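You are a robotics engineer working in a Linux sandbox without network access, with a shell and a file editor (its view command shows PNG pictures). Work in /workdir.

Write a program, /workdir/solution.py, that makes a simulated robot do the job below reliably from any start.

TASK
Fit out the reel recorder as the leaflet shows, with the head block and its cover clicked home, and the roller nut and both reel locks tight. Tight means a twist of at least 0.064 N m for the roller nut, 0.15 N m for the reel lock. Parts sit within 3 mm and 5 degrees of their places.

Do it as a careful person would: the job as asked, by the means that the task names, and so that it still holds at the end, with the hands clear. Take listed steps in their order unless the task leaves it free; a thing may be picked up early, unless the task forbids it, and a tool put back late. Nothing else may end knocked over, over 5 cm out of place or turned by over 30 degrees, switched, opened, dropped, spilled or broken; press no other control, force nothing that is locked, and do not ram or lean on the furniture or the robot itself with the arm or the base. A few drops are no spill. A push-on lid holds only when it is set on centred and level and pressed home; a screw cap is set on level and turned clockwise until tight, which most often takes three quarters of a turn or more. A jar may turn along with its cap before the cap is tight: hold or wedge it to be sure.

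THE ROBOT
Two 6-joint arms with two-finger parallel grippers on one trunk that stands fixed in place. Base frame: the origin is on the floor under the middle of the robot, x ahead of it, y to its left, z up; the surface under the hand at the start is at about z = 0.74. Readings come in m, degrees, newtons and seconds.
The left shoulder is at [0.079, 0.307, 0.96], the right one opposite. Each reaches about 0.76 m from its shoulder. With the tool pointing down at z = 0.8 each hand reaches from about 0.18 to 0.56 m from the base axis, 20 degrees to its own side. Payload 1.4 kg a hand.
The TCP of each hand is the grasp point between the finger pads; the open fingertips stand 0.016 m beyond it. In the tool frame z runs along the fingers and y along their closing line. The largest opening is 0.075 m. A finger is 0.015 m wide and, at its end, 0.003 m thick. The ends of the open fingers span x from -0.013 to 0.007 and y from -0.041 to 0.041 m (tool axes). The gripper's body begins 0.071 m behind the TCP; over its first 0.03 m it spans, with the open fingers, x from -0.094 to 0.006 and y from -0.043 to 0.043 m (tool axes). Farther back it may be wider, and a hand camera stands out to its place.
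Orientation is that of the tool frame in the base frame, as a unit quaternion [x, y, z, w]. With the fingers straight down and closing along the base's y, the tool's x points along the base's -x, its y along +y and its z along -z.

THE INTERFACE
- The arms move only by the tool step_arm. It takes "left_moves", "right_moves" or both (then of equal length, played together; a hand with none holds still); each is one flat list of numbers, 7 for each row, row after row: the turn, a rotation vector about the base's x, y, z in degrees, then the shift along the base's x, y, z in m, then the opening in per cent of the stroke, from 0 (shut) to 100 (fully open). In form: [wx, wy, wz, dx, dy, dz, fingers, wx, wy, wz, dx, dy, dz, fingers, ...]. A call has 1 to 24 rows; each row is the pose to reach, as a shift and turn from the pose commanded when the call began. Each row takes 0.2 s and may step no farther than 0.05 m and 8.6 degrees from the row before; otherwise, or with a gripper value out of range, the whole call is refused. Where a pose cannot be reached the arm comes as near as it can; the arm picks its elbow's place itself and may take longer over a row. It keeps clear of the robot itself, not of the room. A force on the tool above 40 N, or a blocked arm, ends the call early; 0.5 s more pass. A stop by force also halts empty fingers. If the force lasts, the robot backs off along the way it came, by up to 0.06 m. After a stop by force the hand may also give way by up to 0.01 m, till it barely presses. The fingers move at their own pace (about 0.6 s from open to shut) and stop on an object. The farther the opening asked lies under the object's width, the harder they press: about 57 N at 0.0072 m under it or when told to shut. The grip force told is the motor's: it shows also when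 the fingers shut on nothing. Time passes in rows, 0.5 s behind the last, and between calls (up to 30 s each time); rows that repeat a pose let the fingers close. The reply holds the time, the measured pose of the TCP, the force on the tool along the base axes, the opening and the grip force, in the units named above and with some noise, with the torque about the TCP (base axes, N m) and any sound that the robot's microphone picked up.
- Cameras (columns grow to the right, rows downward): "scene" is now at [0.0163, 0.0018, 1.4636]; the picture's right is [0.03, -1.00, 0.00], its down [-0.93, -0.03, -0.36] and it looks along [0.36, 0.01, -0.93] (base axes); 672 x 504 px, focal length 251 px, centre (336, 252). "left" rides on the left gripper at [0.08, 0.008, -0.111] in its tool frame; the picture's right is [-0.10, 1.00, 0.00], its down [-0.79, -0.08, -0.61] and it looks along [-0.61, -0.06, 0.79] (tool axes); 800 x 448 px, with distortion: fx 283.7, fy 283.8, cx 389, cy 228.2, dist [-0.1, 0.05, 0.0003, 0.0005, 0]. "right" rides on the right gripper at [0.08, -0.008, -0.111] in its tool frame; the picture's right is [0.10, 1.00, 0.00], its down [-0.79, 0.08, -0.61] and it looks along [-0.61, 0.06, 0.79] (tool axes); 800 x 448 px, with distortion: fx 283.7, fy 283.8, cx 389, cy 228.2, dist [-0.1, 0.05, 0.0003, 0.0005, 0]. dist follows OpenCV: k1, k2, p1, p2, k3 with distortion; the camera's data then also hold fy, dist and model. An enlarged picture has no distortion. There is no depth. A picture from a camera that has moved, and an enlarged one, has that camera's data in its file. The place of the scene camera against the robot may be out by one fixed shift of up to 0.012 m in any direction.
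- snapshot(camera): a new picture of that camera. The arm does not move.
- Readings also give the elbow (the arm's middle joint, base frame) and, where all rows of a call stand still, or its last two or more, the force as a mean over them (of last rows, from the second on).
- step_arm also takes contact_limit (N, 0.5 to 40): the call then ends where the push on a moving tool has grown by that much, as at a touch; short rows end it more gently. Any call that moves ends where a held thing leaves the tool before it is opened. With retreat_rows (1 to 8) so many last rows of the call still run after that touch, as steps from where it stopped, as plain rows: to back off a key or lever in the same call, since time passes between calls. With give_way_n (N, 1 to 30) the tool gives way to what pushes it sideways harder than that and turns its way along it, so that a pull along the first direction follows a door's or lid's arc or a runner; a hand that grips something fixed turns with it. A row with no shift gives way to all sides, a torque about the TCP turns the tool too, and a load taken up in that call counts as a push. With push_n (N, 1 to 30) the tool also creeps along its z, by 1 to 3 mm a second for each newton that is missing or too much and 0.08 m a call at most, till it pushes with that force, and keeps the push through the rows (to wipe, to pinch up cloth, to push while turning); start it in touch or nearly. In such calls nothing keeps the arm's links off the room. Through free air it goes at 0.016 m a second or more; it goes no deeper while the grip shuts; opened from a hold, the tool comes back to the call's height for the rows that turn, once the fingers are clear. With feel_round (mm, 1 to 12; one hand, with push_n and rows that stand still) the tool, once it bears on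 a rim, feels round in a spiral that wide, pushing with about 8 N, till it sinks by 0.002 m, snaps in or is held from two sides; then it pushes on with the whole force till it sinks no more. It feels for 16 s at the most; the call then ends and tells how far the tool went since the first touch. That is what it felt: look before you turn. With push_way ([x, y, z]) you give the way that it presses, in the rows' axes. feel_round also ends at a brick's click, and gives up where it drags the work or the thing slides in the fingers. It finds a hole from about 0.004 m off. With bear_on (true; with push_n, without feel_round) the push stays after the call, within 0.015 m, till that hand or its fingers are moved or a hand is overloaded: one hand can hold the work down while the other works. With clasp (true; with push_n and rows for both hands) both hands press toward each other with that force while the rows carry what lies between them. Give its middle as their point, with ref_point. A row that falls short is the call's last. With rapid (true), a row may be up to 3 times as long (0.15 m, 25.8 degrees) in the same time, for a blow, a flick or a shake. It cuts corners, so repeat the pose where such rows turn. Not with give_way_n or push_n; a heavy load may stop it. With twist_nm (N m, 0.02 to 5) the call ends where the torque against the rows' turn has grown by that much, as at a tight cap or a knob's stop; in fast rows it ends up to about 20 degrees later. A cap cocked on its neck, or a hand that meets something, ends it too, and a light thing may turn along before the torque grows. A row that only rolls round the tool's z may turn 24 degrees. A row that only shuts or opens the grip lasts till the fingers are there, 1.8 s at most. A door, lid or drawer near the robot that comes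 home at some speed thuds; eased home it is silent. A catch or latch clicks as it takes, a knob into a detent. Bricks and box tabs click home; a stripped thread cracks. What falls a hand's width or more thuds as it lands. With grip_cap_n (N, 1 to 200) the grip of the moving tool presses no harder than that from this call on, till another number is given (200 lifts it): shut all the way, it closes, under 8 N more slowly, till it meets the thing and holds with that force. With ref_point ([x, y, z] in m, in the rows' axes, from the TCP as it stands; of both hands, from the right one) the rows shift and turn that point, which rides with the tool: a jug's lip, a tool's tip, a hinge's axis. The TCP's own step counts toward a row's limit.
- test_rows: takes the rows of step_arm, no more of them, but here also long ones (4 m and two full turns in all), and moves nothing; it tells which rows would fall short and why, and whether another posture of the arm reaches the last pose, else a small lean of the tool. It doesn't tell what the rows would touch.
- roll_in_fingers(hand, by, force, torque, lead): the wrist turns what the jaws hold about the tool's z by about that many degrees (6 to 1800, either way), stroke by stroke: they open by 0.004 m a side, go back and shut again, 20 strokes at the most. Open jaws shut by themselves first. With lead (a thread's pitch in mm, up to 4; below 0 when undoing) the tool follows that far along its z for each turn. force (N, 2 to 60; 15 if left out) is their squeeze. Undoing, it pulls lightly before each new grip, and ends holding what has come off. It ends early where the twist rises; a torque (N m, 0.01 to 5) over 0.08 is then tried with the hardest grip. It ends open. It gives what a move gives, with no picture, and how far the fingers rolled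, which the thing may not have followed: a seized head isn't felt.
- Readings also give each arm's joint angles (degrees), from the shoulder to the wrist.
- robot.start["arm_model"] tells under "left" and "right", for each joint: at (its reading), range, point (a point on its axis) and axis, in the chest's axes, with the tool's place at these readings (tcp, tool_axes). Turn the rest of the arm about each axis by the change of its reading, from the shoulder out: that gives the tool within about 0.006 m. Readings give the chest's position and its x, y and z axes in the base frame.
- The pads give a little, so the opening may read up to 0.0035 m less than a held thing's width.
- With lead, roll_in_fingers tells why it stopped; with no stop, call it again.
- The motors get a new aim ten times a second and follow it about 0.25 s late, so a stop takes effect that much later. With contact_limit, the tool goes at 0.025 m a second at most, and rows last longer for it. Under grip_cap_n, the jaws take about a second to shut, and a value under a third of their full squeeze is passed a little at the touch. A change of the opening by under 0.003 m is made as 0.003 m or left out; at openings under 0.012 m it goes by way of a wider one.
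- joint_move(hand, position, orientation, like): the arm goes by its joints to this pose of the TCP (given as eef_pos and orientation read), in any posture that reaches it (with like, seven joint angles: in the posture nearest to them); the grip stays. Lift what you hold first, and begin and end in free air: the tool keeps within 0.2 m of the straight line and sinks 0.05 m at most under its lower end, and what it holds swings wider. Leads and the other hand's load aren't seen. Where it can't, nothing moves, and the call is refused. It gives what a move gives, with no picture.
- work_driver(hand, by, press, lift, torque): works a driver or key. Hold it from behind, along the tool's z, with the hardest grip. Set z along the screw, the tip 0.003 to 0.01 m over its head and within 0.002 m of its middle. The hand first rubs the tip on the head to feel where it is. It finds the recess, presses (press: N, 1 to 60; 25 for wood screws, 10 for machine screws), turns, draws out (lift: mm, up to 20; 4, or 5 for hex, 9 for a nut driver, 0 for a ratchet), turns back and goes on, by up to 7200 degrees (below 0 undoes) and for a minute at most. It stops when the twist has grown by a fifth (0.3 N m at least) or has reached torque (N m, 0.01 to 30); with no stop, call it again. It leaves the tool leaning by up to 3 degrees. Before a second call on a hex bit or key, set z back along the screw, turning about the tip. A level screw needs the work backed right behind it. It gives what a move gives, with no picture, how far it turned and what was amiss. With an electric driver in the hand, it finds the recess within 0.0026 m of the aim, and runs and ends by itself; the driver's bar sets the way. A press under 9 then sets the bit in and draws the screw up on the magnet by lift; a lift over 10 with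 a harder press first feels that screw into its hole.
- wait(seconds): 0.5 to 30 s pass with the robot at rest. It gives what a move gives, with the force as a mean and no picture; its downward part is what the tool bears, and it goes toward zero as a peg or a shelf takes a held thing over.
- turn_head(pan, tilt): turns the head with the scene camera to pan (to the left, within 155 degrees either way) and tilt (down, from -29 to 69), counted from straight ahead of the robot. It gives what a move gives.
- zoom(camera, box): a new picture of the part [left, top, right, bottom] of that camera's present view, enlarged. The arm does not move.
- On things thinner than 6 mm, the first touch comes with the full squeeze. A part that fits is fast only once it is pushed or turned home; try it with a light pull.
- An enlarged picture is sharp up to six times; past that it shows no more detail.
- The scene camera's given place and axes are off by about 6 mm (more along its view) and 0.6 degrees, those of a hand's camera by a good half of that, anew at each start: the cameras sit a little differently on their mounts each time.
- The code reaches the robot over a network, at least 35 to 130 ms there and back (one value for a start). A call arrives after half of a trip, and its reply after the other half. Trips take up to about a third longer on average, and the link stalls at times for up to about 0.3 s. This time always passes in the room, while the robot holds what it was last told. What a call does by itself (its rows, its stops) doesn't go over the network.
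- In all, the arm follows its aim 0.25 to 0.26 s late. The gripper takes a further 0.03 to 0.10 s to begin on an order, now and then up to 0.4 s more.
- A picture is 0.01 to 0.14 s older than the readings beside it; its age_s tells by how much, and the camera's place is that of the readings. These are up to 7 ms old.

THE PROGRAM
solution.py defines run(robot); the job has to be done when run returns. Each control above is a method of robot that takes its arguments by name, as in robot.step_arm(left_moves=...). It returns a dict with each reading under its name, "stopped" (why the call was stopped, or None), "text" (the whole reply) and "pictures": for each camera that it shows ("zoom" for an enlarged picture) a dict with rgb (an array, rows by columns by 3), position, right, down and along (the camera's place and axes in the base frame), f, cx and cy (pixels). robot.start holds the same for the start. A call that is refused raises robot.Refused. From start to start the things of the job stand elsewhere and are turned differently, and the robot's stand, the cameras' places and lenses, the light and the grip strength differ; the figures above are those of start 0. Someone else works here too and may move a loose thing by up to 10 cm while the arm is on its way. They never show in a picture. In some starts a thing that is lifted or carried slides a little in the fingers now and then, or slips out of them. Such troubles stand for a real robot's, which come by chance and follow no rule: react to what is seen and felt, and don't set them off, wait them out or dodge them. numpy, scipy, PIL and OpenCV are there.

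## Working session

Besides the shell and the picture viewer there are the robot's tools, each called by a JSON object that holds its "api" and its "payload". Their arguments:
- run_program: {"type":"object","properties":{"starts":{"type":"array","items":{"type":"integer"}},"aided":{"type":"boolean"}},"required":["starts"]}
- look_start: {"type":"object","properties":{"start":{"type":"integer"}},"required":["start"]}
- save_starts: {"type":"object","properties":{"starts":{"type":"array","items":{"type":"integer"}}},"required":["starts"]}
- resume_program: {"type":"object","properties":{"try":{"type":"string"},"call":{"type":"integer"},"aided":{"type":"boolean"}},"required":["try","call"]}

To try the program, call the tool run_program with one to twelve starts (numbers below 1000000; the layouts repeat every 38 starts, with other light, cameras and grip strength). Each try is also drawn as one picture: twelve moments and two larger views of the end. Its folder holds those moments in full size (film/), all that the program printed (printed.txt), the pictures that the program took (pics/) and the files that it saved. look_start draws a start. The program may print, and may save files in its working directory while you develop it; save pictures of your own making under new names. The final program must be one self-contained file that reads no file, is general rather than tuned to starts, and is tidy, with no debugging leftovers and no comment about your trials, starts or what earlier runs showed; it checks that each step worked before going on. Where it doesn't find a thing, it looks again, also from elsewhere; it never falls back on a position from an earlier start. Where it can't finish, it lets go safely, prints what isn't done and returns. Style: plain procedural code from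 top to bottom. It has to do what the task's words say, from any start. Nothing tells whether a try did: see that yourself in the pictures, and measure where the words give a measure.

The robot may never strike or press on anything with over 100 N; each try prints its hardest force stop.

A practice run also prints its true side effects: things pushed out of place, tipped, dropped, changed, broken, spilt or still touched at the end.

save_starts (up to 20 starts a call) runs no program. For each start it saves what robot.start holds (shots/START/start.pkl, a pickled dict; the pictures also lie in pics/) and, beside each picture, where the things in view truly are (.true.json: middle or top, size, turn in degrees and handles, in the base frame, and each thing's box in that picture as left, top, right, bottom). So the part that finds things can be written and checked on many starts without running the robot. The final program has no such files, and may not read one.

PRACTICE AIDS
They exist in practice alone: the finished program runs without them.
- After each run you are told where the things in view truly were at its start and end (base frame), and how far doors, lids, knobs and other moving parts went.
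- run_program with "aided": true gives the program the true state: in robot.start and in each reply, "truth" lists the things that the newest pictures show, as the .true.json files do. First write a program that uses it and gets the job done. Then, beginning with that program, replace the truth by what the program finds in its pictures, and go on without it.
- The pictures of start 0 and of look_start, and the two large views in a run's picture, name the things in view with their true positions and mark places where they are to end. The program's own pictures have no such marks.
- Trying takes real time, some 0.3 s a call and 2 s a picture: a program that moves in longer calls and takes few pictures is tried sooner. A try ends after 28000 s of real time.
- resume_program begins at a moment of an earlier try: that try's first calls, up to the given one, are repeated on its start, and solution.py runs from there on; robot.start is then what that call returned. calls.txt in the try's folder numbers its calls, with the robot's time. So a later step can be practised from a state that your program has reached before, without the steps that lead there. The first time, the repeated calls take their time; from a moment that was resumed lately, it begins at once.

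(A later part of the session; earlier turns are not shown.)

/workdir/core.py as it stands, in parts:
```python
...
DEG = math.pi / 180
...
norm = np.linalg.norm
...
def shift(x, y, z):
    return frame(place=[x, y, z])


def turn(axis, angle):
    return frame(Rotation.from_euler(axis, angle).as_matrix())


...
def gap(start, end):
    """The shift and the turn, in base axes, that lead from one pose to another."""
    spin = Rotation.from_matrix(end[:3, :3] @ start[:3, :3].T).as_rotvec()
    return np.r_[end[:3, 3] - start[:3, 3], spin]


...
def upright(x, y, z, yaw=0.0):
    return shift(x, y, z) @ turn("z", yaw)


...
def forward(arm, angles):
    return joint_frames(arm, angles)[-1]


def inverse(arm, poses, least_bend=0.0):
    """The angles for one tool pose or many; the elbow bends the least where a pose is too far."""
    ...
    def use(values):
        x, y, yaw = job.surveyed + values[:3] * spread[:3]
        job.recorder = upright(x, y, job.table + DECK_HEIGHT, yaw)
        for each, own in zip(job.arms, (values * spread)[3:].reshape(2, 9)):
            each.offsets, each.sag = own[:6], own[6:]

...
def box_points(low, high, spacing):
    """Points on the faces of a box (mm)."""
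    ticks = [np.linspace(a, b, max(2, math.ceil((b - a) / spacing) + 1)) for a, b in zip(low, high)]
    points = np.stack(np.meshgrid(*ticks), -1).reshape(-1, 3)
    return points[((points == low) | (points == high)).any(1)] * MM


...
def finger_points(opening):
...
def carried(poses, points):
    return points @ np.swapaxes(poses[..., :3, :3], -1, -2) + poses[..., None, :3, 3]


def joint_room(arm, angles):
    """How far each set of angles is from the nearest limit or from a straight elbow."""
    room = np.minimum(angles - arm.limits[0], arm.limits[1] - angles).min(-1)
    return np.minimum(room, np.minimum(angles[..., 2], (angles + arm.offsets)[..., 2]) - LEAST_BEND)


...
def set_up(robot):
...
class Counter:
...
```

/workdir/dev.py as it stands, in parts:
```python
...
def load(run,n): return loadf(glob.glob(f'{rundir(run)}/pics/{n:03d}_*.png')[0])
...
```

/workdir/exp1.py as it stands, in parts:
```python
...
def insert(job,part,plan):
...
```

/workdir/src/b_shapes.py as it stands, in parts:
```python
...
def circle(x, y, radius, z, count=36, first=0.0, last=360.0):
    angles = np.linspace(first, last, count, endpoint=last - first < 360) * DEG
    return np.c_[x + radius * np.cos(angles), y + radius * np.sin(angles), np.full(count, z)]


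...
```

```bash
cd /workdir && cat lg.sh mp.py ed.py dev.py | head -120; ls runs | tail -8; W=330 ./lg.sh 14_54 'out of reach|PLAN|STEP' | tail -40
```

```text
#!/bin/bash
# lg.sh RUN_START [pattern]
d=$(ls -d /workdir/runs/$(printf %03d $((10#${1%_*})))_start${1#*_})
grep -E "${2:-^[A-Z]|^found|lying}" $d/log.txt | sed 's/np.float64//g' | cut -c1-${W:-170}
"""mp.py RUN COLS W call...  -> pictures of those calls"""
import sys; from dev import *
d=rundir(sys.argv[1]); m=picmap(sys.argv[1]); cs=[]
for a in sys.argv[4:]:
    if '-' in a: lo,hi=map(int,a.split('-')); cs+=[c for c in sorted(m) if lo<=c<=hi]
    else: cs.append(int(a))
ims=[]
for c in cs:
    im=cv2.imread(m[c])[:,:,::-1].copy(); cv2.putText(im,str(c),(5,25),0,0.9,(255,0,255),2); ims.append(im)
sheet(ims,int(sys.argv[2]),w=int(sys.argv[3])); print(cs)
def sub(path, old, new):
    path='/workdir/src/'+path if not path.startswith('/') else path
    s=open(path).read()
    assert s.count(old)==1,(path,old[:70],s.count(old))
    open(path,'w').write(s.replace(old,new))
def between(path, a, b, new):
    path='/workdir/src/'+path if not path.startswith('/') else path
    s=open(path).read(); i=s.index(a); j=s.index(b,i) if b else len(s)
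    open(path,'w').write(s[:i]+new+s[j:])
A,B,C,D,E,F,G,H,I,J='a_geometry.py b_shapes.py c_vision.py d_arm.py e_motion.py f_looking.py g_planning.py h_survey.py i_handling.py j_job.py'.split()
import sys,glob,json,pickle,time
sys.path.insert(0,'/workdir')
from core import *
np.set_printoptions(precision=2,suppress=True,linewidth=200)
def rundir(run):
    a=str(run).split('_'); return sorted(glob.glob(f'/workdir/runs/{int(a[0]):03d}_start'+(a[1] if len(a)>1 else '*')))[0]
def loadf(f):
    c=json.load(open(f[:-4]+'.json')); c['rgb']=cv2.imread(f)[:,:,::-1].copy(); v=prepare(c); v.raw=c['rgb']; v.file=f; return v
def load(run,n): return loadf(glob.glob(f'{rundir(run)}/pics/{n:03d}_*.png')[0])
def draw(view,shape,pose,blockers=(),im=None,col=(255,0,0),sp=3):
    im=np.clip(view.rgb,0,255).astype('u1') if im is None else im
    e=outline(view,shape,pose,blockers,sp)
    for u,n in zip(e.spots,e.normals): cv2.circle(im,(int(u[0]*16),int(u[1]*16)),10,col,-1,cv2.LINE_AA,4)
    return im
def sheet(ims,cols=2,out='/workdir/tmp/m.png',w=None):
    if w: ims=[cv2.resize(i,(w,int(i.shape[0]*w/i.shape[1])),interpolation=cv2.INTER_AREA) for i in ims]
    h=max(i.shape[0] for i in ims); W=max(i.shape[1] for i in ims); S=np.zeros((h*((len(ims)+cols-1)//cols),W*cols,3),'u1')
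    for j,i in enumerate(ims): S[(j//cols)*h:(j//cols)*h+i.shape[0],(j%cols)*W:(j%cols)*W+i.shape[1]]=i
    cv2.imwrite(out,S[:,:,::-1])
def tw(M):
    t=to_twist(M); return np.r_[t[:3]*1000,t[3:]/DEG]
def readpose(r,h): return frame(Rotation.from_quat(r[h+'_orientation']).as_matrix(),r[h+'_eef_pos'])
def picmap(run):
    d=rundir(run); files=[f for f in sorted(glob.glob(d+'/pics/*.png'),key=lambda f:int(f.split('/')[-1].split('_')[0])) if '/000_' not in f]
    calls=[int(l.split()[0]) for l in open(d+'/calls.txt') if l.split()[-1] in('snapshot','zoom')]
    return dict(zip(calls[::-1],files[::-1]))
def loadc(run,c): return loadf(picmap(run)[c])
013_start40
013_start49
013_start51
013_start54
014_start40
014_start49
014_start51
014_start54
PLAN reel lock left 0 2.5 False call 1354
[1497 t2096 l send3] p [383.27  97.16 849.37] lag [ 0.01  0.07 -0.12 -0.1  -0.06  0.94] F [-1.6, 0.1, -1.1] op 42.6  left hand out of reach, approached as far as the arm can: row 1 (row 1: the arm can't take that pose from this posture; short by 0.0 m and 4.0 degrees)
STEP reel lock True call 1502 t 2100.2 cpu 86
PLAN reel lock right 0 9.4 False call 1502
[1507 t2116 r send14] p [ 212.66 -191.56  813.9 ] lag [ 3.2   1.06  1.34 -1.9   0.92 -1.6 ] F [0.9, -0.8, 3.1] op 47.2  right hand out of reach, approached as far as the arm can: row 11 (row 11: the arm would meet the robot's body; short by 0.004 m and 1.0 degrees)
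[1509 t2118 r send5] p [ 213.08 -189.65  813.71] lag [ 2.86  1.04  1.37 -1.6   1.1  -1.42] F [1.6, -0.6, 1.1] op 47.2  right hand out of reach, approached as far as the arm can: row 1 (row 1: the arm would meet the robot's body; short by 0.003 m and 1.0 degrees)
[1513 t2120 r send5] p [ 215.27 -192.7   802.97] lag [ 3.66  5.08  3.38 -7.79  1.22 -1.92] F [1.2, -0.1, 2.7] op 47.2  right hand out of reach, approached as far as the arm can: row 3 (row 3: the arm would meet the robot's body; short by 0.014 m and 1.0 degrees)
[1524 t2139 r send10] p [ 216.65 -194.77  793.1 ] lag [  4.77   7.74   3.42 -10.03   1.2   -3.16] F [-0.2, -0.5, 2.4] op 47.2  right hand out of reach, approached as far as the arm can: row 9 (row 9: the arm would meet the robot's body; short by 0.004 m and 1.0 degrees)
PLAN reel lock right 0 9.3 False call 1548
[1550 t2170 r send14] p [ 213.24 -189.86  814.45] lag [ 3.3   0.7   1.93 -2.29  0.69 -1.77] F [1.5, -0.9, 3.4] op 47.6  right hand out of reach, approached as far as the arm can: row 11 (row 11: the arm would meet the robot's body; short by 0.004 m and 2.0 degrees)
[1552 t2172 r send5] p [ 211.03 -186.42  811.93] lag [ 1.81 -0.98  1.1  -0.96  1.12 -1.1 ] F [4.9, 2.9, -1.2] op 47.6  right hand out of reach, approached as far as the arm can: row 3 (row 3: the arm would meet the robot's body; short by 0.003 m and 2.0 degrees)
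[1556 t2174 r send5] p [ 211.04 -186.42  811.82] lag [ 1.42  7.35  3.48 -9.75  1.1  -1.49] F [4.0, 3.4, -0.9] op 47.6  right hand out of reach, approached as far as the arm can: row 1 (row 1: the arm would meet the robot's body; short by 0.012 m and 2.0 degrees)
[1559 t2180 r send8] p [ 211.21 -185.45  825.25] lag [  1.04  10.09   4.45 -11.91   0.19  -1.73] F [-0.5, 0.0, 3.4] op 47.6  right hand out of reach, approached as far as the arm can: row 6 (row 6: the arm would meet the robot's body; short by 0.004 m and 0.0 degrees)
[1567 t2194 r send11] p [ 214.45 -181.97  815.8 ] lag [  1.12  13.4    4.43 -14.63   0.95  -2.03] F [0.3, 0.8, 2.4] op 47.6  right hand out of reach, approached as far as the arm can: row 9 (row 9: the arm would meet the robot's body; short by 0.008 m and 0.0 degrees)
[1568 t2197 r send11] p [ 211.76 -184.8   823.88] lag [  0.86  13.98   5.71 -16.33   0.1   -2.18] F [-0.6, 0.9, 2.8] op 47.6  right hand out of reach, approached as far as the arm can: row 9 (row 9: the arm would meet the robot's body; short by 0.005 m and 0.0 degrees)
[1569 t2199 r send11] p [ 210.4  -186.9   827.12] lag [  1.06  14.75   5.97 -17.15   0.09  -2.4 ] F [-0.1, 0.1, 3.0] op 47.6  right hand out of reach, approached as far as the arm can: row 9 (row 9: the arm would meet the robot's body; short by 0.004 m and 0.0 degrees)
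[1575 t2209 r send14] p [ 247.43 -159.26 1079.22] lag [-60.93   2.62  14.57  -8.12   0.93  17.26] F [-3.5, -2.8, -5.3] op 46.8  right hand out of reach, approached as far as the arm can: row 2 (row 2: joint 4 at its end (1 is at the shoulder); short by 0.012 m and 1.0 degrees)
[1576 t2210 r send14] p [ 228.13 -199.89 1075.26] lag [-111.27   14.27    9.89  -10.59    0.93   24.83] F [1.6, 3.0, 3.7] op 46.8  right hand out of reach, approached as far as the arm can: row 3 (row 3: joint 4 at its end (1 is at the shoulder); short by 0.01 m and 3.0 degrees)
PLAN reel lock right 0 9.3 False call 1591
[1593 t2227 r send14] p [ 213.08 -189.24  814.3 ] lag [ 2.86  0.71  1.84 -2.15 -0.18 -1.6 ] F [0.7, -1.3, 2.7] op 46.8  right hand out of reach, approached as far as the arm can: row 11 (row 11: the arm would meet the robot's body; short by 0.003 m and 1.0 degrees)
[1595 t2228 r send5] p [ 212.36 -185.9   813.22] lag [ 1.82 -0.15  1.54 -1.4   0.94 -1.05] F [2.6, 0.8, 0.9] op 46.8  right hand out of reach, approached as far as the arm can: row 3 (row 3: the arm would meet the robot's body; short by 0.005 m and 2.0 degrees)
[1599 t2231 r send5] p [ 213.82 -186.89  805.31] lag [ 1.96  4.97  3.93 -8.55  0.93 -1.28] F [-1.3, 0.1, 2.6] op 46.8  right hand out of reach, approached as far as the arm can: row 2 (row 2: the arm would meet the robot's body; short by 0.006 m and 0.0 degrees)
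PLAN reel lock right 0 9.4 False call 1634
[1636 t2280 r send14] p [ 211.81 -189.71  813.98] lag [ 3.6   1.03  1.56 -1.99  0.7  -2.18] F [0.9, -0.7, 3.2] op 47.2  right hand out of reach, approached as far as the arm can: row 11 (row 11: the arm would meet the robot's body; short by 0.006 m and 2.0 degrees)
[1638 t2281 r send5] p [ 211.56 -187.58  813.79] lag [ 3.    1.03  1.54 -1.72  1.85 -2.01] F [-1.4, -1.1, 2.6] op 47.2  right hand out of reach, approached as far as the arm can: row 1 (row 1: the arm would meet the robot's body; short by 0.003 m and 2.0 degrees)
[1642 t2284 r send5] p [ 215.54 -190.18  807.09] lag [ 4.07  5.93  4.02 -8.84  2.02 -2.56] F [0.2, 0.5, 2.6] op 47.2  right hand out of reach, approached as far as the arm can: row 2 (row 2: the arm would meet the robot's body; short by 0.005 m and 1.0 degrees)
PLAN reel lock right 0 9.4 False call 1677
[1679 t2333 r send14] p [ 212.5  -190.34  814.2 ] lag [ 2.75  1.27  1.24 -1.75  0.8  -1.41] F [1.1, -0.5, 3.3] op 47.0  right hand out of reach, approached as far as the arm can: row 12 (row 12: the arm would meet the robot's body; short by 0.008 m and 3.0 degrees)
[1681 t2335 r send5] p [ 212.32 -189.53  814.03] lag [ 2.57  1.23  1.24 -1.66  0.86 -1.35] F [1.0, -0.2, 1.1] op 47.0  right hand out of reach, approached as far as the arm can: row 1 (row 1: the arm would meet the robot's body; short by 0.004 m and 1.0 degrees)
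[1685 t2338 r send5] p [ 214.8  -191.28  802.61] lag [ 3.17  5.49  2.91 -7.19  0.99 -1.76] F [-0.9, 0.0, 3.9] op 47.0  right hand out of reach, approached as far as the arm can: row 3 (row 3: the arm would meet the robot's body; short by 0.013 m and 1.0 degrees)
PLAN reel lock right 0 9.3 False call 1720
[1722 t2386 r send14] p [ 211.45 -189.51  814.29] lag [ 3.4   1.02  1.64 -2.19  0.66 -2.06] F [1.0, -0.8, 3.2] op 46.8  right hand out of reach, approached as far as the arm can: row 11 (row 11: the arm would meet the robot's body; short by 0.005 m and 2.0 degrees)
[1724 t2388 r send5] p [ 212.24 -188.38  814.29] lag [ 3.2   1.02  1.68 -1.97  1.79 -1.81] F [1.1, -0.1, 2.4] op 46.8  right hand out of reach, approached as far as the arm can: row 1 (row 1: the arm would meet the robot's body; short by 0.003 m and 1.0 degrees)
[1728 t2390 r send5] p [ 214.16 -190.8   806.08] lag [ 3.99  5.86  3.73 -8.74  1.9  -2.34] F [-0.5, 0.1, 2.7] op 46.8  right hand out of reach, approached as far as the arm can: row 2 (row 2: the arm would meet the robot's body; short by 0.004 m and 0.0 degrees)
PLAN reel lock right 0 9.4 False call 1763
[1765 t2440 r send14] p [ 213.28 -190.73  814.41] lag [ 2.93  1.17  1.39 -1.85  0.69 -1.47] F [0.6, -0.7, 3.1] op 47.2  right hand out of reach, approached as far as the arm can: row 12 (row 12: the arm would meet the robot's body; short by 0.008 m and 3.0 degrees)
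[1767 t2442 r send5] p [ 213.09 -190.02  814.31] lag [ 2.73  1.17  1.36 -1.75  0.83 -1.46] F [0.7, -0.1, 1.9] op 47.2  right hand out of reach, approached as far as the arm can: row 1 (row 1: the arm would meet the robot's body; short by 0.003 m and 1.0 degrees)
[1771 t2444 r send5] p [ 214.27 -192.32  799.26] lag [ 3.12  4.46  2.82 -6.55  0.94 -1.98] F [-0.1, 0.2, 2.4] op 47.2  right hand out of reach, approached as far as the arm can: row 3 (row 3: the arm would meet the robot's body; short by 0.009 m and 1.0 degrees)
[1773 t2448 r send7] p [ 213.9  -199.27  803.08] lag [ 4.56  4.99  3.03 -7.92  0.01 -1.59] F [-0.7, -1.5, 1.5] op 47.2  right hand out of reach, approached as far as the arm can: row 5 (row 5: the arm would meet the robot's body; short by 0.004 m and 1.0 degrees)
STEP reel lock False call 1789 t 2473.5 cpu 115
```

```bash
cd /workdir && cat > exp3.py <<'EOF'
import sys; sys.path.insert(0,'/workdir')
from core import *
import pickle
def run(robot):
    job=set_up(robot)
    arm=job.arms[1]
    here=forward(arm,arm.aim)
    def test(poses):
        rows=[float(v) for p in poses for s in [gap(here,p)] for v in (*s[3:]/DEG,*s[:3],60)]
        t=time.time()
        try: r=robot.test_rows(right_moves=rows)
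        except robot.Refused as e: print('refused',e); return
        print({k:v for k,v in r.items() if k!='text'}.keys()); print(r['text'], time.time()-t)
    def P(x,y,z,yaw,pitch=0): return upright(x,y,z,yaw*DEG)@turn('y',math.pi-pitch*DEG)
    test([P(0.25,-0.19,0.9,0),P(0.21,-0.19,0.81,0)])
    test([P(0.25,-0.19,0.9,0)]+[P(x,-0.19,0.77,30) for x in np.arange(0.3,0.1,-0.02)])
    test([P(0.25,-0.19,0.9,0)]+[P(x,-0.19,0.77,30) for x in np.arange(0.3,0.1,-0.02)]+[P(0.25,-0.19,0.9,0)])
    test([P(0.25,-0.19,0.9,0)]+[P(0.21,-0.19,0.77,y) for y in np.arange(-90,150,15)])
    test([P(0.21,-0.19,0.77,170)])
    test([P(0.41,-0.19,0.77,0)])
    r=robot.wait(seconds=0.5); print(r['text'])
    print(robot.start['arm_model']['right'])
    print([k for k in robot.start])
EOF
cp exp3.py solution.py
```

```text
(no output)
```

{"api": "run_program", "payload": {"starts": [0]}}

```text
start 0: the program ran to its end; ended at 2 s after 7 calls; force stops 0; side effects: none; picture: runs/015_start0/film.png
truly, at the start (base frame, m): reel recorder middle [0.416, 0.049, 0.79], turned -8.0 degrees; guide roller middle [0.553, 0.243, 0.748], turned -3.0 degrees; guide roller middle [0.387, -0.423, 0.748], turned -52.0 degrees; rubber pinch roller middle [0.453, 0.251, 0.746], turned 64.0 degrees; red tape reel middle [0.393, -0.19, 0.746], turned -130.0 degrees; empty blue reel middle [0.629, 0.41, 0.746], turned -160.0 degrees; head block middle [0.484, 0.422, 0.749], turned 107.0 degrees; head cover middle [0.451, -0.344, 0.756], turned -54.0 degrees; roller nut middle [0.473, -0.45, 0.747], turned 74.0 degrees; reel lock middle [0.315, 0.295, 0.749], turned 107.0 degrees; reel lock middle [0.534, -0.177, 0.749], turned -104.0 degrees
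truly, at the end (base frame, m): reel recorder middle [0.416, 0.049, 0.79], turned -8.0 degrees; guide roller middle [0.553, 0.243, 0.748], turned -3.0 degrees; guide roller middle [0.387, -0.423, 0.748], turned -52.0 degrees; rubber pinch roller middle [0.453, 0.251, 0.746], turned 64.0 degrees; red tape reel middle [0.393, -0.19, 0.746], turned -130.0 degrees; empty blue reel middle [0.629, 0.41, 0.746], turned -160.0 degrees; head block middle [0.484, 0.422, 0.749], turned 107.0 degrees; head cover middle [0.451, -0.344, 0.756], turned -54.0 degrees; roller nut middle [0.473, -0.45, 0.747], turned 74.0 degrees; reel lock middle [0.315, 0.295, 0.749], turned 107.0 degrees; reel lock middle [0.534, -0.177, 0.749], turned -104.0 degrees
ght hand would fall short: row 2, 3, 4, 5, 6, 11, 12, 13, 14, 15, 16, 17 (row 2: the arm would meet the robot's body; short by 0.038 m and 25.0 degrees; no clear posture reaches the last pose from here) 0.3262062072753906
dict_keys(['stopped', 'right hand would fall short', 'pictures'])
right hand would fall short: row 1 (row 1: the arm would meet the robot's body; short by 0.063 m and 44.0 degrees; no clear posture reaches the last pose from here) 0.1204061508178711
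dict_keys(['stopped', 'every row is in reach', 'pictures'])
every row is in reach 0.06444668769836426
clock: 1.6
left_eef_pos: [0.291, 0.4112, 0.9868]
left_orientation: [-0.005, 1.0, 0.0, -0.011]
left_ft_force: [0.5, 0.2, 0.0]
left_mean force: [-0.09, -0.12, -0.06]
left_ft_torque: [0.04, 0.0, -0.02]
left_opening: 0.0749
left_grip_force: 0.1
left_joint angles: [-21.8, 6.4, 0.0, 96.5, 78.2, 90.5, -21.2]
left_elbow: [0.1061, 0.3179, 1.2221]
right_eef_pos: [0.3097, -0.2439, 0.9879]
right_orientation: [-0.002, 1.0, 0.005, 0.001]
right_ft_force: [0.9, -0.3, -0.2]
right_mean force: [-0.01, -0.09, -0.02]
right_ft_torque: [0.04, -0.02, 0.0]
right_opening: 0.0749
right_grip_force: 0.0
right_joint angles: [10.5, 5.7, 0.0, 96.9, 77.3, 89.4, 10.3]
right_elbow: [0.105, -0.292, 1.2231]
chest position: [0.0, -0.0002, 0.96]
chest axes: [[1.0, 0.0, 0.0], [0.0, 1.0, 0.0], [0.0, 0.0, 1.0]]
head pan, tilt: [1.7, 68.8]
{'at': [10.53, 5.66, 0.0, 96.88, 77.28, 89.38, 10.29], 'range': [[-148.0, 173.0], [-88.0, 118.0], [0.0, 0.0], [2.0, 175.0], [-88.0, 88.0], [2.0, 178.0], [-118.0, 118.0]], 'point': [[0.06, -0.3, -0.0409], [0.0797, -0.2963, 0.0], [0.0797, -0.2963, 0.0], [0.1053, -0.2916, 0.2627], [0.3532, -0.2455, 0.2681], [0.3923, -0.2383, 0.1942], [0.3535, -0.2451, 0.1588]], 'axis': [[0.0, 0.0, 1.0], [-0.1827, 0.9832, 0.0], [0.0, 0.0, 0.0], [-0.1827, 0.9832, 0.0], [-0.1827, 0.9832, 0.0], [-0.9832, -0.1827, -0.0031], [0.0011, 0.0112, -0.9999]], 'slides': [False, False, False, False, False, False, False], 'tcp': [0.3096, -0.2438, 0.0277], 'tool_axes': [[-1.0, -0.0042, -0.0012], [-0.0042, 0.9999, 0.0112], [0.0011, 0.0112, -0.9999]]}
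['stopped', 'text', 'clock', 'left_eef_pos', 'left_orientation', 'left_ft_force', 'left_ft_torque', 'left_opening', 'left_grip_force', 'left_joint angles', 'left_elbow', 'right_eef_pos', 'right_orientation', 'right_ft_force', 'right_ft_torque', 'right_opening', 'right_grip_force', 'right_joint angles', 'right_elbow', 'chest position', 'chest axes', 'head pan, tilt', 'pictures', 'arm_model']
```

```bash
cd /workdir && head -20 runs/015_start0/printed.txt
```

```text
dict_keys(['stopped', 'every row is in reach', 'pictures'])
every row is in reach 0.14772939682006836
dict_keys(['stopped', 'right hand would fall short', 'pictures'])
right hand would fall short: row 8, 9, 10, 11 (row 8: the arm would meet the robot's body; short by 0.021 m and 0.0 degrees; no clear posture reaches the last pose from here) 0.10546302795410156
dict_keys(['stopped', 'right hand would fall short', 'pictures'])
right hand would fall short: row 8, 9, 10, 11, 12 (row 8: the arm would meet the robot's body; short by 0.021 m and 0.0 degrees; another posture of the arm reaches the last pose) 0.11931848526000977
dict_keys(['stopped', 'right hand would fall short', 'pictures'])
right hand would fall short: row 2, 3, 4, 5, 6, 11, 12, 13, 14, 15, 16, 17 (row 2: the arm would meet the robot's body; short by 0.038 m and 25.0 degrees; no clear posture reaches the last pose from here) 0.3262062072753906
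dict_keys(['stopped', 'right hand would fall short', 'pictures'])
right hand would fall short: row 1 (row 1: the arm would meet the robot's body; short by 0.063 m and 44.0 degrees; no clear posture reaches the last pose from here) 0.1204061508178711
dict_keys(['stopped', 'every row is in reach', 'pictures'])
every row is in reach 0.06444668769836426
clock: 1.6
left_eef_pos: [0.291, 0.4112, 0.9868]
left_orientation: [-0.005, 1.0, 0.0, -0.011]
left_ft_force: [0.5, 0.2, 0.0]
left_mean force: [-0.09, -0.12, -0.06]
left_ft_torque: [0.04, 0.0, -0.02]
left_opening: 0.0749
left_grip_force: 0.1
```

```bash
cd /workdir && cat > exp3.py <<'EOF'
import sys; sys.path.insert(0,'/workdir')
from core import *
import pickle,re
def run(robot):
    job=set_up(robot)
    rng=np.random.default_rng(1)
    out=[]
    def P(x,y,z,yaw,pitch=0): return upright(x,y,z,yaw*DEG)@turn('y',math.pi-pitch*DEG)
    while len(out)<900:
        side=rng.integers(2); arm=job.arms[side]; here=forward(arm,arm.aim)
        y=rng.uniform(-0.55,0.55); z=rng.choice([0.755,0.77,0.8,0.83,0.87,0.92]); yaw=rng.uniform(-180,180); pitch=rng.choice([0,0,10,20,35]); op=rng.choice([40,60,100])
        xs=np.arange(0.33,0.11,-0.01)
        poses=np.array([P(x,y,z,yaw,pitch) for x in xs])
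        q=inverse(arm,poses)
        ok=joint_room(arm,q)>2*DEG
        if not ok[:8].all(): continue
        n=len(ok) if ok.all() else np.argmin(ok)
        poses=poses[:n]
        mid=forward(arm,(arm.aim+inverse(arm,shift(0,0,0.05)@poses[0]))/2)
        rows=[float(v) for p in [mid,*poses] for s in [gap(here,p)] for v in (*s[3:]/DEG,*s[:3],op)]
        try: r=robot.test_rows(**{arm.hand+'_moves':rows})
        except robot.Refused as e: print('refused',e); continue
        out.append((side,y,z,yaw,pitch,op,poses,r['text']))
    pickle.dump((out,job.arms),open('probe.pkl','wb'))
EOF
cp exp3.py solution.py
```

```text
(no output)
```

{"api": "run_program", "payload": {"starts": [0]}}

```text
start 0: the program ran to its end; ended at 58 s after 900 calls; force stops 0; side effects: none; picture: runs/016_start0/film.png
truly, at the start (base frame, m): reel recorder middle [0.416, 0.049, 0.79], turned -8.0 degrees; guide roller middle [0.553, 0.243, 0.748], turned -3.0 degrees; guide roller middle [0.387, -0.423, 0.748], turned -52.0 degrees; rubber pinch roller middle [0.453, 0.251, 0.746], turned 64.0 degrees; red tape reel middle [0.393, -0.19, 0.746], turned -130.0 degrees; empty blue reel middle [0.629, 0.41, 0.746], turned -160.0 degrees; head block middle [0.484, 0.422, 0.749], turned 107.0 degrees; head cover middle [0.451, -0.344, 0.756], turned -54.0 degrees; roller nut middle [0.473, -0.45, 0.747], turned 74.0 degrees; reel lock middle [0.315, 0.295, 0.749], turned 107.0 degrees; reel lock middle [0.534, -0.177, 0.749], turned -104.0 degrees
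truly, at the end (base frame, m): reel recorder middle [0.416, 0.049, 0.79], turned -8.0 degrees; guide roller middle [0.553, 0.243, 0.748], turned -3.0 degrees; guide roller middle [0.387, -0.423, 0.748], turned -52.0 degrees; rubber pinch roller middle [0.453, 0.251, 0.746], turned 64.0 degrees; red tape reel middle [0.393, -0.19, 0.746], turned -130.0 degrees; empty blue reel middle [0.629, 0.41, 0.746], turned -160.0 degrees; head block middle [0.484, 0.422, 0.749], turned 107.0 degrees; head cover middle [0.451, -0.344, 0.756], turned -54.0 degrees; roller nut middle [0.473, -0.45, 0.747], turned 74.0 degrees; reel lock middle [0.315, 0.295, 0.749], turned 107.0 degrees; reel lock middle [0.534, -0.177, 0.749], turned -104.0 degrees
```

```bash
cd /workdir && cat > tmp/pb.py <<'EOF'
import sys; sys.path.insert(0,'/workdir')
from dev import *
import re,collections
out,arms=pickle.load(open('/workdir/runs/016_start0/probe.pkl','rb'))
C=collections.Counter(); data=[]
for side,y,z,yaw,pitch,op,poses,text in out:
    m=re.search(r'\(row (\d+): (.*?); short',text)
    if not m: C['ok']+=1; data.append((side,y,z,yaw,pitch,op,poses[-1],None)); continue
    row=int(m[1]); C[m[2][:40],row>2]+=1
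    if row>2 and 'body' in m[2]: data.append((side,y,z,yaw,pitch,op,poses[row-3],poses[row-2]))
print(C)
pickle.dump((data,arms),open('/workdir/tmp/pb.pkl','wb'))
import matplotlib; matplotlib.use('Agg'); import matplotlib.pyplot as plt
f,ax=plt.subplots(2,3,figsize=(18,10))
for a,zz in zip(ax.ravel(),[0.755,0.77,0.8,0.83,0.87,0.92]):
    D=[d for d in data if d[2]==zz]
    a.scatter([d[3] for d in D if d[7] is not None],[d[6][0,3] for d in D if d[7] is not None],c=[abs(d[1]) for d in D if d[7] is not None],s=[15+3*d[4] for d in D if d[7] is not None],vmin=0,vmax=0.55,cmap='jet')
    a.scatter([d[3] for d in D if d[7] is None],[d[6][0,3] for d in D if d[7] is None],c=[abs(d[1]) for d in D if d[7] is None],marker='v',s=10,vmin=0,vmax=0.55,cmap='jet'); a.set_title(zz); a.grid()
plt.tight_layout(); plt.savefig('/workdir/tmp/m.png',dpi=80)
EOF
python3 tmp/pb.py
```

```text
Counter({("the arm would meet the robot's body", True): 703, 'ok': 174, ('the arm would meet the other arm', False): 18, ('the arm would meet the other arm', True): 4, ('joint 4 at its end (1 is at the shoulder', False): 1})Traceback (most recent call last):
  File "/workdir/tmp/pb.py", line 13, in <module>
    import matplotlib; matplotlib.use('Agg'); import matplotlib.pyplot as plt
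    ^^^^^^^^^^^^^^^^^
ModuleNotFoundError: No module named 'matplotlib'
```

```bash
cd /workdir && sed -i '/^import matplotlib/,$d' tmp/pb.py && cat > tmp/pb2.py <<'EOF'
import sys; sys.path.insert(0,'/workdir')
from dev import *
data,arms=pickle.load(open('/workdir/tmp/pb.pkl','rb'))
im=np.full((1000,1500,3),255,'u1')
for k,zz in enumerate([0.755,0.77,0.8,0.83,0.87,0.92]):
    ox,oy=(k%3)*500,(k//3)*500
    for x in np.arange(0.12,0.34,0.02):
        v=int(oy+480-(x-0.11)*2000); cv2.line(im,(ox,v),(ox+490,v),(220,220,220)); cv2.putText(im,'%.2f'%x,(ox,v),0,0.4,(0,0,0))
    for yw in (-90,0,90): cv2.line(im,(int(ox+260+yw*1.25),oy),(int(ox+260+yw*1.25),oy+490),(200,200,200))
    cv2.putText(im,str(zz),(ox+200,oy+20),0,0.7,(0,0,0))
    for side,y,z,yaw,pitch,op,good,bad in data:
        if z!=zz: continue
        col=cv2.applyColorMap(np.uint8([[abs(y)/0.55*255]]),cv2.COLORMAP_JET)[0,0].tolist()
        p=(int(ox+260+yaw*1.25),int(oy+480-(good[0,3]-0.11)*2000))
        if bad is None: cv2.drawMarker(im,p,col,cv2.MARKER_TILTED_CROSS,6)
        else: cv2.circle(im,p,3+int(pitch)//7,col,-1 if pitch==0 else 1)
cv2.imwrite('/workdir/tmp/m.png',im)
EOF
python3 tmp/pb2.py
```

```text
(no output)
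```

View /workdir/tmp/m.png

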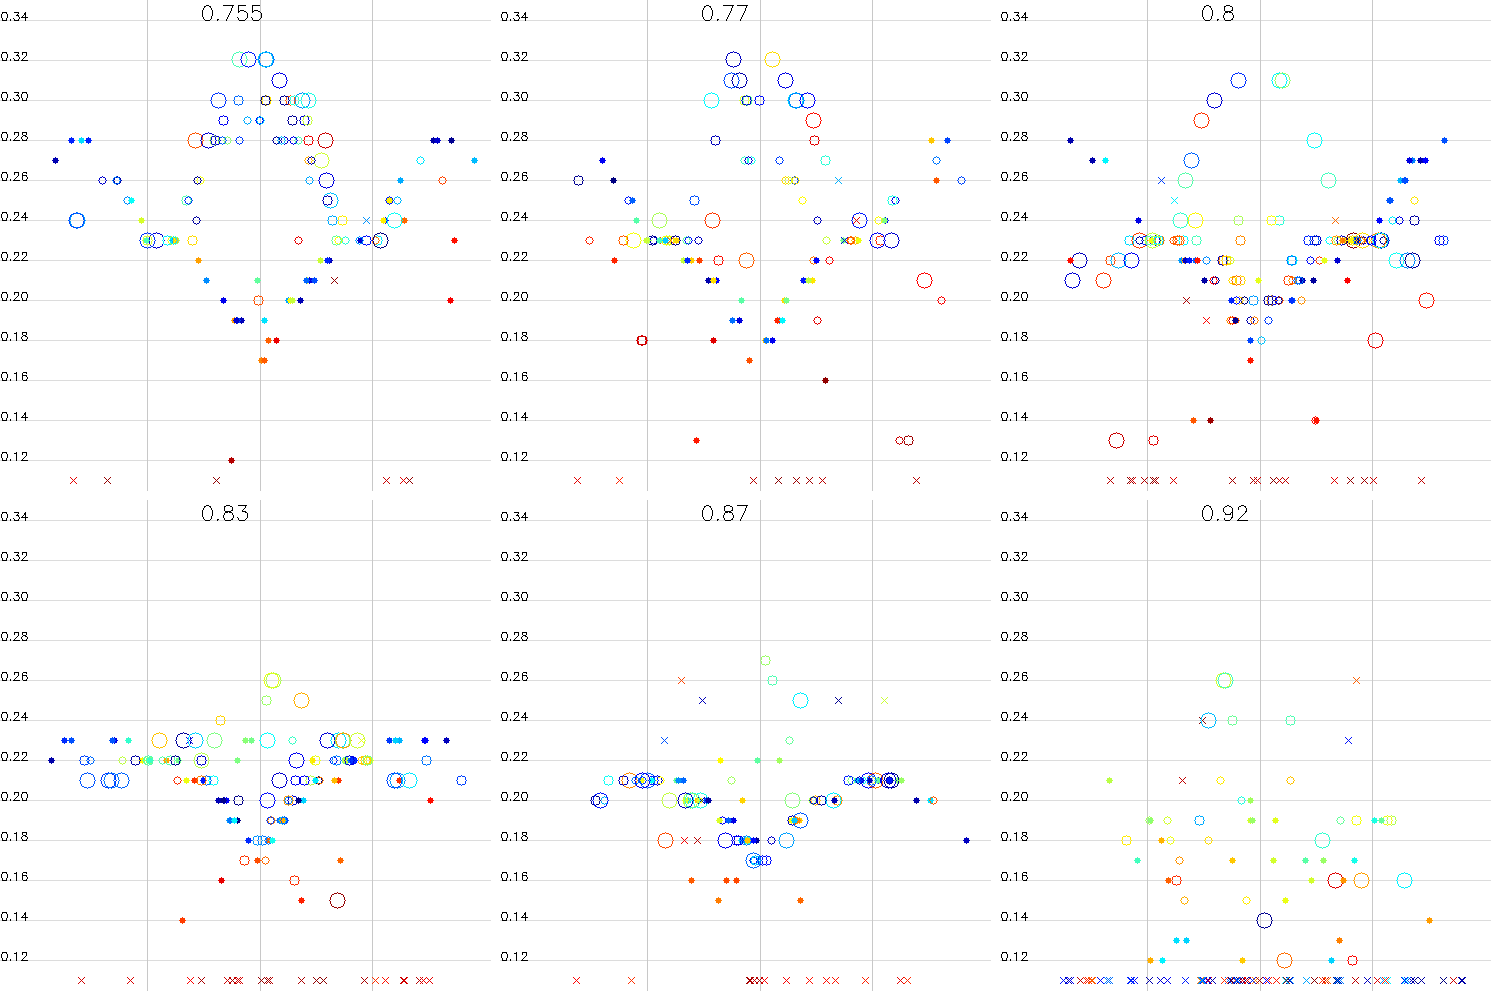

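```bash
cd /workdir && cat > tmp/pb3.py <<'EOF'
import sys; sys.path.insert(0,'/workdir')
from dev import *
data,arms=pickle.load(open('/workdir/tmp/pb.pkl','rb'))
D=[d for d in data if d[7] is not None]
mid=np.array([(d[6]+d[7])/2 for d in D]); side=np.array([d[0] for d in D])
q=np.array([inverse(arms[s],p) for s,p in zip(side,mid)])
def sdf_box(p,lo,hi):
    o=np.maximum(lo-p,p-hi); return norm(np.maximum(o,0),axis=-1)+np.minimum(o.max(-1),0)
def sdf_cyl(p,c,r,z0,z1):
    o=np.stack([norm(p[...,:2]-c[:,None,:2],axis=-1)-r,np.maximum(z0-p[...,2],p[...,2]-z1)],-1); return norm(np.maximum(o,0),axis=-1)+np.minimum(o.max(-1),0)
pts=np.vstack([box_points((-96,-56,-120),(10,56,-69),12),box_points((-84,-40,-280),(-4,40,-120),15),finger_points(0.05)])
W=carried(mid,pts)
base=np.array([arms[s].base for s in side])
d1=sdf_box(W,np.array([-0.1,-0.4,0.89]),np.array([0.144,0.4,0.922])).min(1)
d2=sdf_cyl(W,base,0.05,0.9,1.0).min(1)
print(np.percentile(d1*1000,[0,5,25,50,75,90,95,100]))
for i in np.argsort(-d1)[:70]:
    d=D[i]; print(d[0],'xyz',mid[i][:3,3].round(3),'yaw %.0f pitch %.0f op %d'%d[3:6],'d1 %.0f d2 %.0f'%(d1[i]*1000,d2[i]*1000),(q[i]/DEG).round())
EOF
python3 tmp/pb3.py
```

```text
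[-15.85  -8.95   7.66  18.78  28.53  49.33  66.04 111.85]
1 xyz [ 0.28 -0.18  0.76] yaw 0 pitch 10 op 40 d1 112 d2 150 [ 26.  20. 125.  26.   4.  26.]
1 xyz [ 0.28 -0.07  0.76] yaw -0 pitch 10 op 60 d1 112 d2 214 [ 44.  31. 107.  35.   7.  44.]
0 xyz [0.28 0.5  0.77] yaw 43 pitch 20 op 40 d1 105 d2 154 [ 43.  17. 125.  17.  -0.  -1.]
0 xyz [0.28 0.16 0.76] yaw -10 pitch 10 op 40 d1 102 d2 161 [-30.  22. 123.  26.  -3. -20.]
0 xyz [0.28 0.49 0.76] yaw 39 pitch 20 op 100 d1 97 d2 147 [ 42.  20. 127.  13.   1.   3.]
0 xyz [0.29 0.08 0.77] yaw -0 pitch 20 op 60 d1 94 d2 185 [-45.  24. 115.  27. -14. -43.]
0 xyz [ 0.28 -0.02  0.76] yaw 13 pitch 10 op 100 d1 90 d2 270 [-54.  40.  90.  46.  -9. -67.]
0 xyz [0.23 0.5  0.76] yaw 31 pitch 10 op 40 d1 90 d2 155 [ 49.  21. 124.  25.   3.  18.]
0 xyz [0.29 0.43 0.76] yaw 25 pitch 20 op 40 d1 89 d2 129 [ 30.  17. 131.  11.   2.   5.]
1 xyz [ 0.29 -0.26  0.77] yaw -10 pitch 20 op 100 d1 88 d2 95 [ 11.   9. 138.  15.   7.  19.]
0 xyz [0.29 0.05 0.77] yaw -10 pitch 20 op 40 d1 88 d2 201 [-49.  27. 110.  27. -12. -36.]
0 xyz [ 0.28 -0.1   0.76] yaw -16 pitch 10 op 60 d1 88 d2 346 [-61.  54.  63.  56.  -7. -44.]
1 xyz [ 0.28 -0.17  0.76] yaw 17 pitch 10 op 100 d1 87 d2 153 [ 30.  20. 126.  24.   2.  13.]
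0 xyz [0.29 0.32 0.77] yaw -12 pitch 20 op 100 d1 87 d2 93 [  7.   8. 138.  15.   6.  18.]
1 xyz [ 0.29 -0.    0.76] yaw 4 pitch 20 op 100 d1 86 d2 243 [54. 36. 99. 32. 15. 48.]
1 xyz [ 0.29 -0.36  0.76] yaw 5 pitch 20 op 40 d1 86 d2 95 [-16.  14. 137.  10.  -7. -20.]
1 xyz [ 0.28 -0.04  0.76] yaw 20 pitch 10 op 60 d1 85 d2 228 [ 49.  33. 104.  35.   5.  28.]
1 xyz [ 0.27 -0.22  0.77] yaw -7 pitch 10 op 40 d1 84 d2 119 [ 20.  12. 132.  27.   4.  26.]
1 xyz [0.27 0.05 0.77] yaw -9 pitch 10 op 100 d1 82 d2 294 [58. 42. 82. 52.  9. 67.]
1 xyz [ 0.27 -0.29  0.87] yaw 5 pitch 20 op 60 d1 82 d2 105 [  3. -19. 132.  47.  -1.  -2.]
0 xyz [0.28 0.28 0.76] yaw -26 pitch 10 op 60 d1 81 d2 115 [ -6.  15. 134.  22.   3.  20.]
0 xyz [0.28 0.06 0.76] yaw 27 pitch 10 op 40 d1 81 d2 211 [-45.  30. 108.  39. -10. -72.]
0 xyz [0.29 0.12 0.76] yaw -17 pitch 20 op 60 d1 81 d2 144 [-38.  21. 125.  15.  -7. -19.]
0 xyz [0.21 0.48 0.77] yaw 56 pitch 10 op 40 d1 80 d2 152 [ 50.  15. 127.  28.  -1.  -5.]
1 xyz [ 0.29 -0.01  0.76] yaw 20 pitch 20 op 100 d1 80 d2 221 [ 52.  33. 104.  26.  10.  30.]
1 xyz [ 0.27 -0.24  0.77] yaw -12 pitch 10 op 60 d1 79 d2 112 [ 14.  10. 134.  27.   4.  26.]
1 xyz [0.28 0.12 0.76] yaw -30 pitch 10 op 40 d1 79 d2 366 [61. 57. 57. 66. 10. 91.]
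0 xyz [0.29 0.23 0.76] yaw 27 pitch 20 op 60 d1 79 d2 106 [-19.  15. 135.  16. -14. -44.]
0 xyz [0.28 0.25 0.76] yaw 31 pitch 10 op 40 d1 78 d2 114 [-10.  15. 133.  24.  -7. -40.]
0 xyz [0.27 0.1  0.77] yaw 16 pitch 10 op 60 d1 76 d2 170 [-41.  22. 117.  36.  -8. -57.]
1 xyz [0.28 0.01 0.76] yaw 26 pitch 20 op 60 d1 69 d2 237 [ 56.  35. 100.  27.  10.  28.]
0 xyz [0.28 0.32 0.76] yaw 38 pitch 20 op 100 d1 69 d2 81 [  1.  11. 140.  12. -12. -35.]
0 xyz [ 0.28 -0.07  0.76] yaw -29 pitch 20 op 100 d1 69 d2 279 [-59.  42.  87.  33. -10. -29.]
0 xyz [0.28 0.05 0.76] yaw 35 pitch 20 op 40 d1 69 d2 230 [-51.  32. 105.  42. -20. -86.]
1 xyz [ 0.26 -0.25  0.87] yaw 10 pitch 20 op 60 d1 68 d2 101 [ 15. -20. 133.  48.   2.   5.]
0 xyz [0.27 0.39 0.76] yaw 39 pitch 10 op 100 d1 66 d2 126 [ 24.  16. 132.  22.  -2. -14.]
0 xyz [0.15 0.5  0.92] yaw 60 pitch 35 op 40 d1 66 d2 94 [ 66. -35. 133.  47.   3.   5.]
0 xyz [0.23 0.54 0.8 ] yaw 75 pitch 35 op 60 d1 66 d2 89 [ 51.   5. 137.   5. -13. -19.]
0 xyz [0.23 0.27 0.92] yaw -22 pitch 20 op 40 d1 65 d2 80 [-10. -30. 126.  64.   4.  11.]
0 xyz [0.26 0.24 0.92] yaw -28 pitch 35 op 40 d1 65 d2 73 [-12. -39. 134.  51.   9.  13.]
0 xyz [0.23 0.27 0.83] yaw -7 pitch 0 op 100 d1 65 d2 107 [ -9.  -2. 129.  53.  -0.  -3.]
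1 xyz [ 0.26 -0.32  0.92] yaw -29 pitch 35 op 100 d1 64 d2 56 [  5. -39. 133.  55.  19.  29.]
0 xyz [0.12 0.53 0.77] yaw 119 pitch 20 op 100 d1 64 d2 108 [ 72.  11. 134.  21. -14. -45.]
1 xyz [ 0.23 -0.25  0.92] yaw 24 pitch 20 op 100 d1 64 d2 85 [ 16. -29. 126.  63.  -3.  -8.]
0 xyz [ 0.27 -0.02  0.76] yaw 41 pitch 10 op 40 d1 64 d2 269 [-55.  39.  92.  50. -10. -96.]
1 xyz [ 0.26 -0.36  0.77] yaw 20 pitch 10 op 40 d1 63 d2 100 [-16.   9. 136.  27.  -6. -36.]
0 xyz [0.26 0.32 0.77] yaw 22 pitch 10 op 60 d1 61 d2 100 [  7.   7. 138.  25.  -3. -15.]
0 xyz [0.21 0.26 0.87] yaw -2 pitch 0 op 40 d1 61 d2 97 [-12.  -9. 125.  64.  -0. -10.]
1 xyz [ 0.3 -0.2  0.8] yaw 16 pitch 35 op 60 d1 60 d2 63 [ 23.  -2. 145.   2.   5.   6.]
0 xyz [0.3 0.1 0.8] yaw -17 pitch 35 op 100 d1 60 d2 115 [-45.  10. 131.   8. -16. -24.]
0 xyz [0.23 0.28 0.83] yaw -11 pitch 0 op 100 d1 60 d2 105 [ -7.  -2. 130.  53.   0.   4.]
1 xyz [ 0.3  -0.29  0.8 ] yaw 18 pitch 35 op 40 d1 60 d2 46 [ -1.  -6. 148.   4. -11. -16.]
0 xyz [0.12 0.51 0.77] yaw 111 pitch 10 op 60 d1 60 d2 113 [ 75.  11. 133.  28.  -6. -36.]
0 xyz [0.28 0.3  0.76] yaw -37 pitch 20 op 100 d1 59 d2 72 [  2.  10. 142.  12.  12.  37.]
0 xyz [ 0.28 -0.05  0.76] yaw -35 pitch 20 op 60 d1 59 d2 262 [-59.  39.  93.  30.  -8. -23.]
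0 xyz [0.28 0.03 0.77] yaw -35 pitch 20 op 100 d1 58 d2 196 [-52.  25. 112.  23.  -6. -15.]
1 xyz [0.26 0.11 0.77] yaw 28 pitch 10 op 100 d1 58 d2 346 [63. 52. 64. 56.  6. 35.]
0 xyz [0.12 0.48 0.92] yaw 74 pitch 20 op 40 d1 58 d2 93 [ 73. -28. 125.  63.  -0.  -1.]
0 xyz [0.26 0.36 0.77] yaw 29 pitch 10 op 40 d1 57 d2 111 [ 17.   9. 136.  25.  -2. -11.]
1 xyz [ 0.26 -0.16  0.76] yaw 40 pitch 10 op 100 d1 55 d2 147 [ 36.  18. 129.  23.  -1.  -4.]
1 xyz [0.29 0.05 0.8 ] yaw -37 pitch 35 op 60 d1 54 d2 313 [ 64.  46.  70.  71.  34. 103.]
1 xyz [ 0.29 -0.37  0.8 ] yaw -36 pitch 35 op 60 d1 54 d2 47 [-11.  -5. 147.   6.  14.  21.]
1 xyz [ 0.17 -0.51  0.77] yaw -95 pitch 20 op 60 d1 54 d2 99 [-59.  10. 136.  18.  11.  34.]
0 xyz [0.32 0.36 0.77] yaw 10 pitch 35 op 60 d1 53 d2 55 [ 15.   8. 148. -10.   3.   4.]
1 xyz [ 0.26 -0.34  0.76] yaw -48 pitch 10 op 40 d1 52 d2 93 [-13.  12. 138.  22.   6.  34.]
1 xyz [ 0.28 -0.45  0.8 ] yaw -47 pitch 35 op 40 d1 52 d2 68 [-31.   0. 143.   3.   9.  13.]
1 xyz [ 0.32 -0.04  0.77] yaw -21 pitch 35 op 60 d1 52 d2 244 [ 55.  32. 103.  35.  34.  74.]
1 xyz [ 0.26 -0.01  0.76] yaw -50 pitch 10 op 60 d1 52 d2 234 [ 54.  35.  99.  48.  10. 104.]
1 xyz [ 0.2  -0.26  0.76] yaw -2 pitch 0 op 60 d1 51 d2 87 [ 12.  12. 140.  28.   0.  14.]
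1 xyz [ 0.21 -0.29  0.87] yaw 15 pitch 0 op 60 d1 50 d2 91 [  5. -11. 126.  64.  -0. -11.]
```

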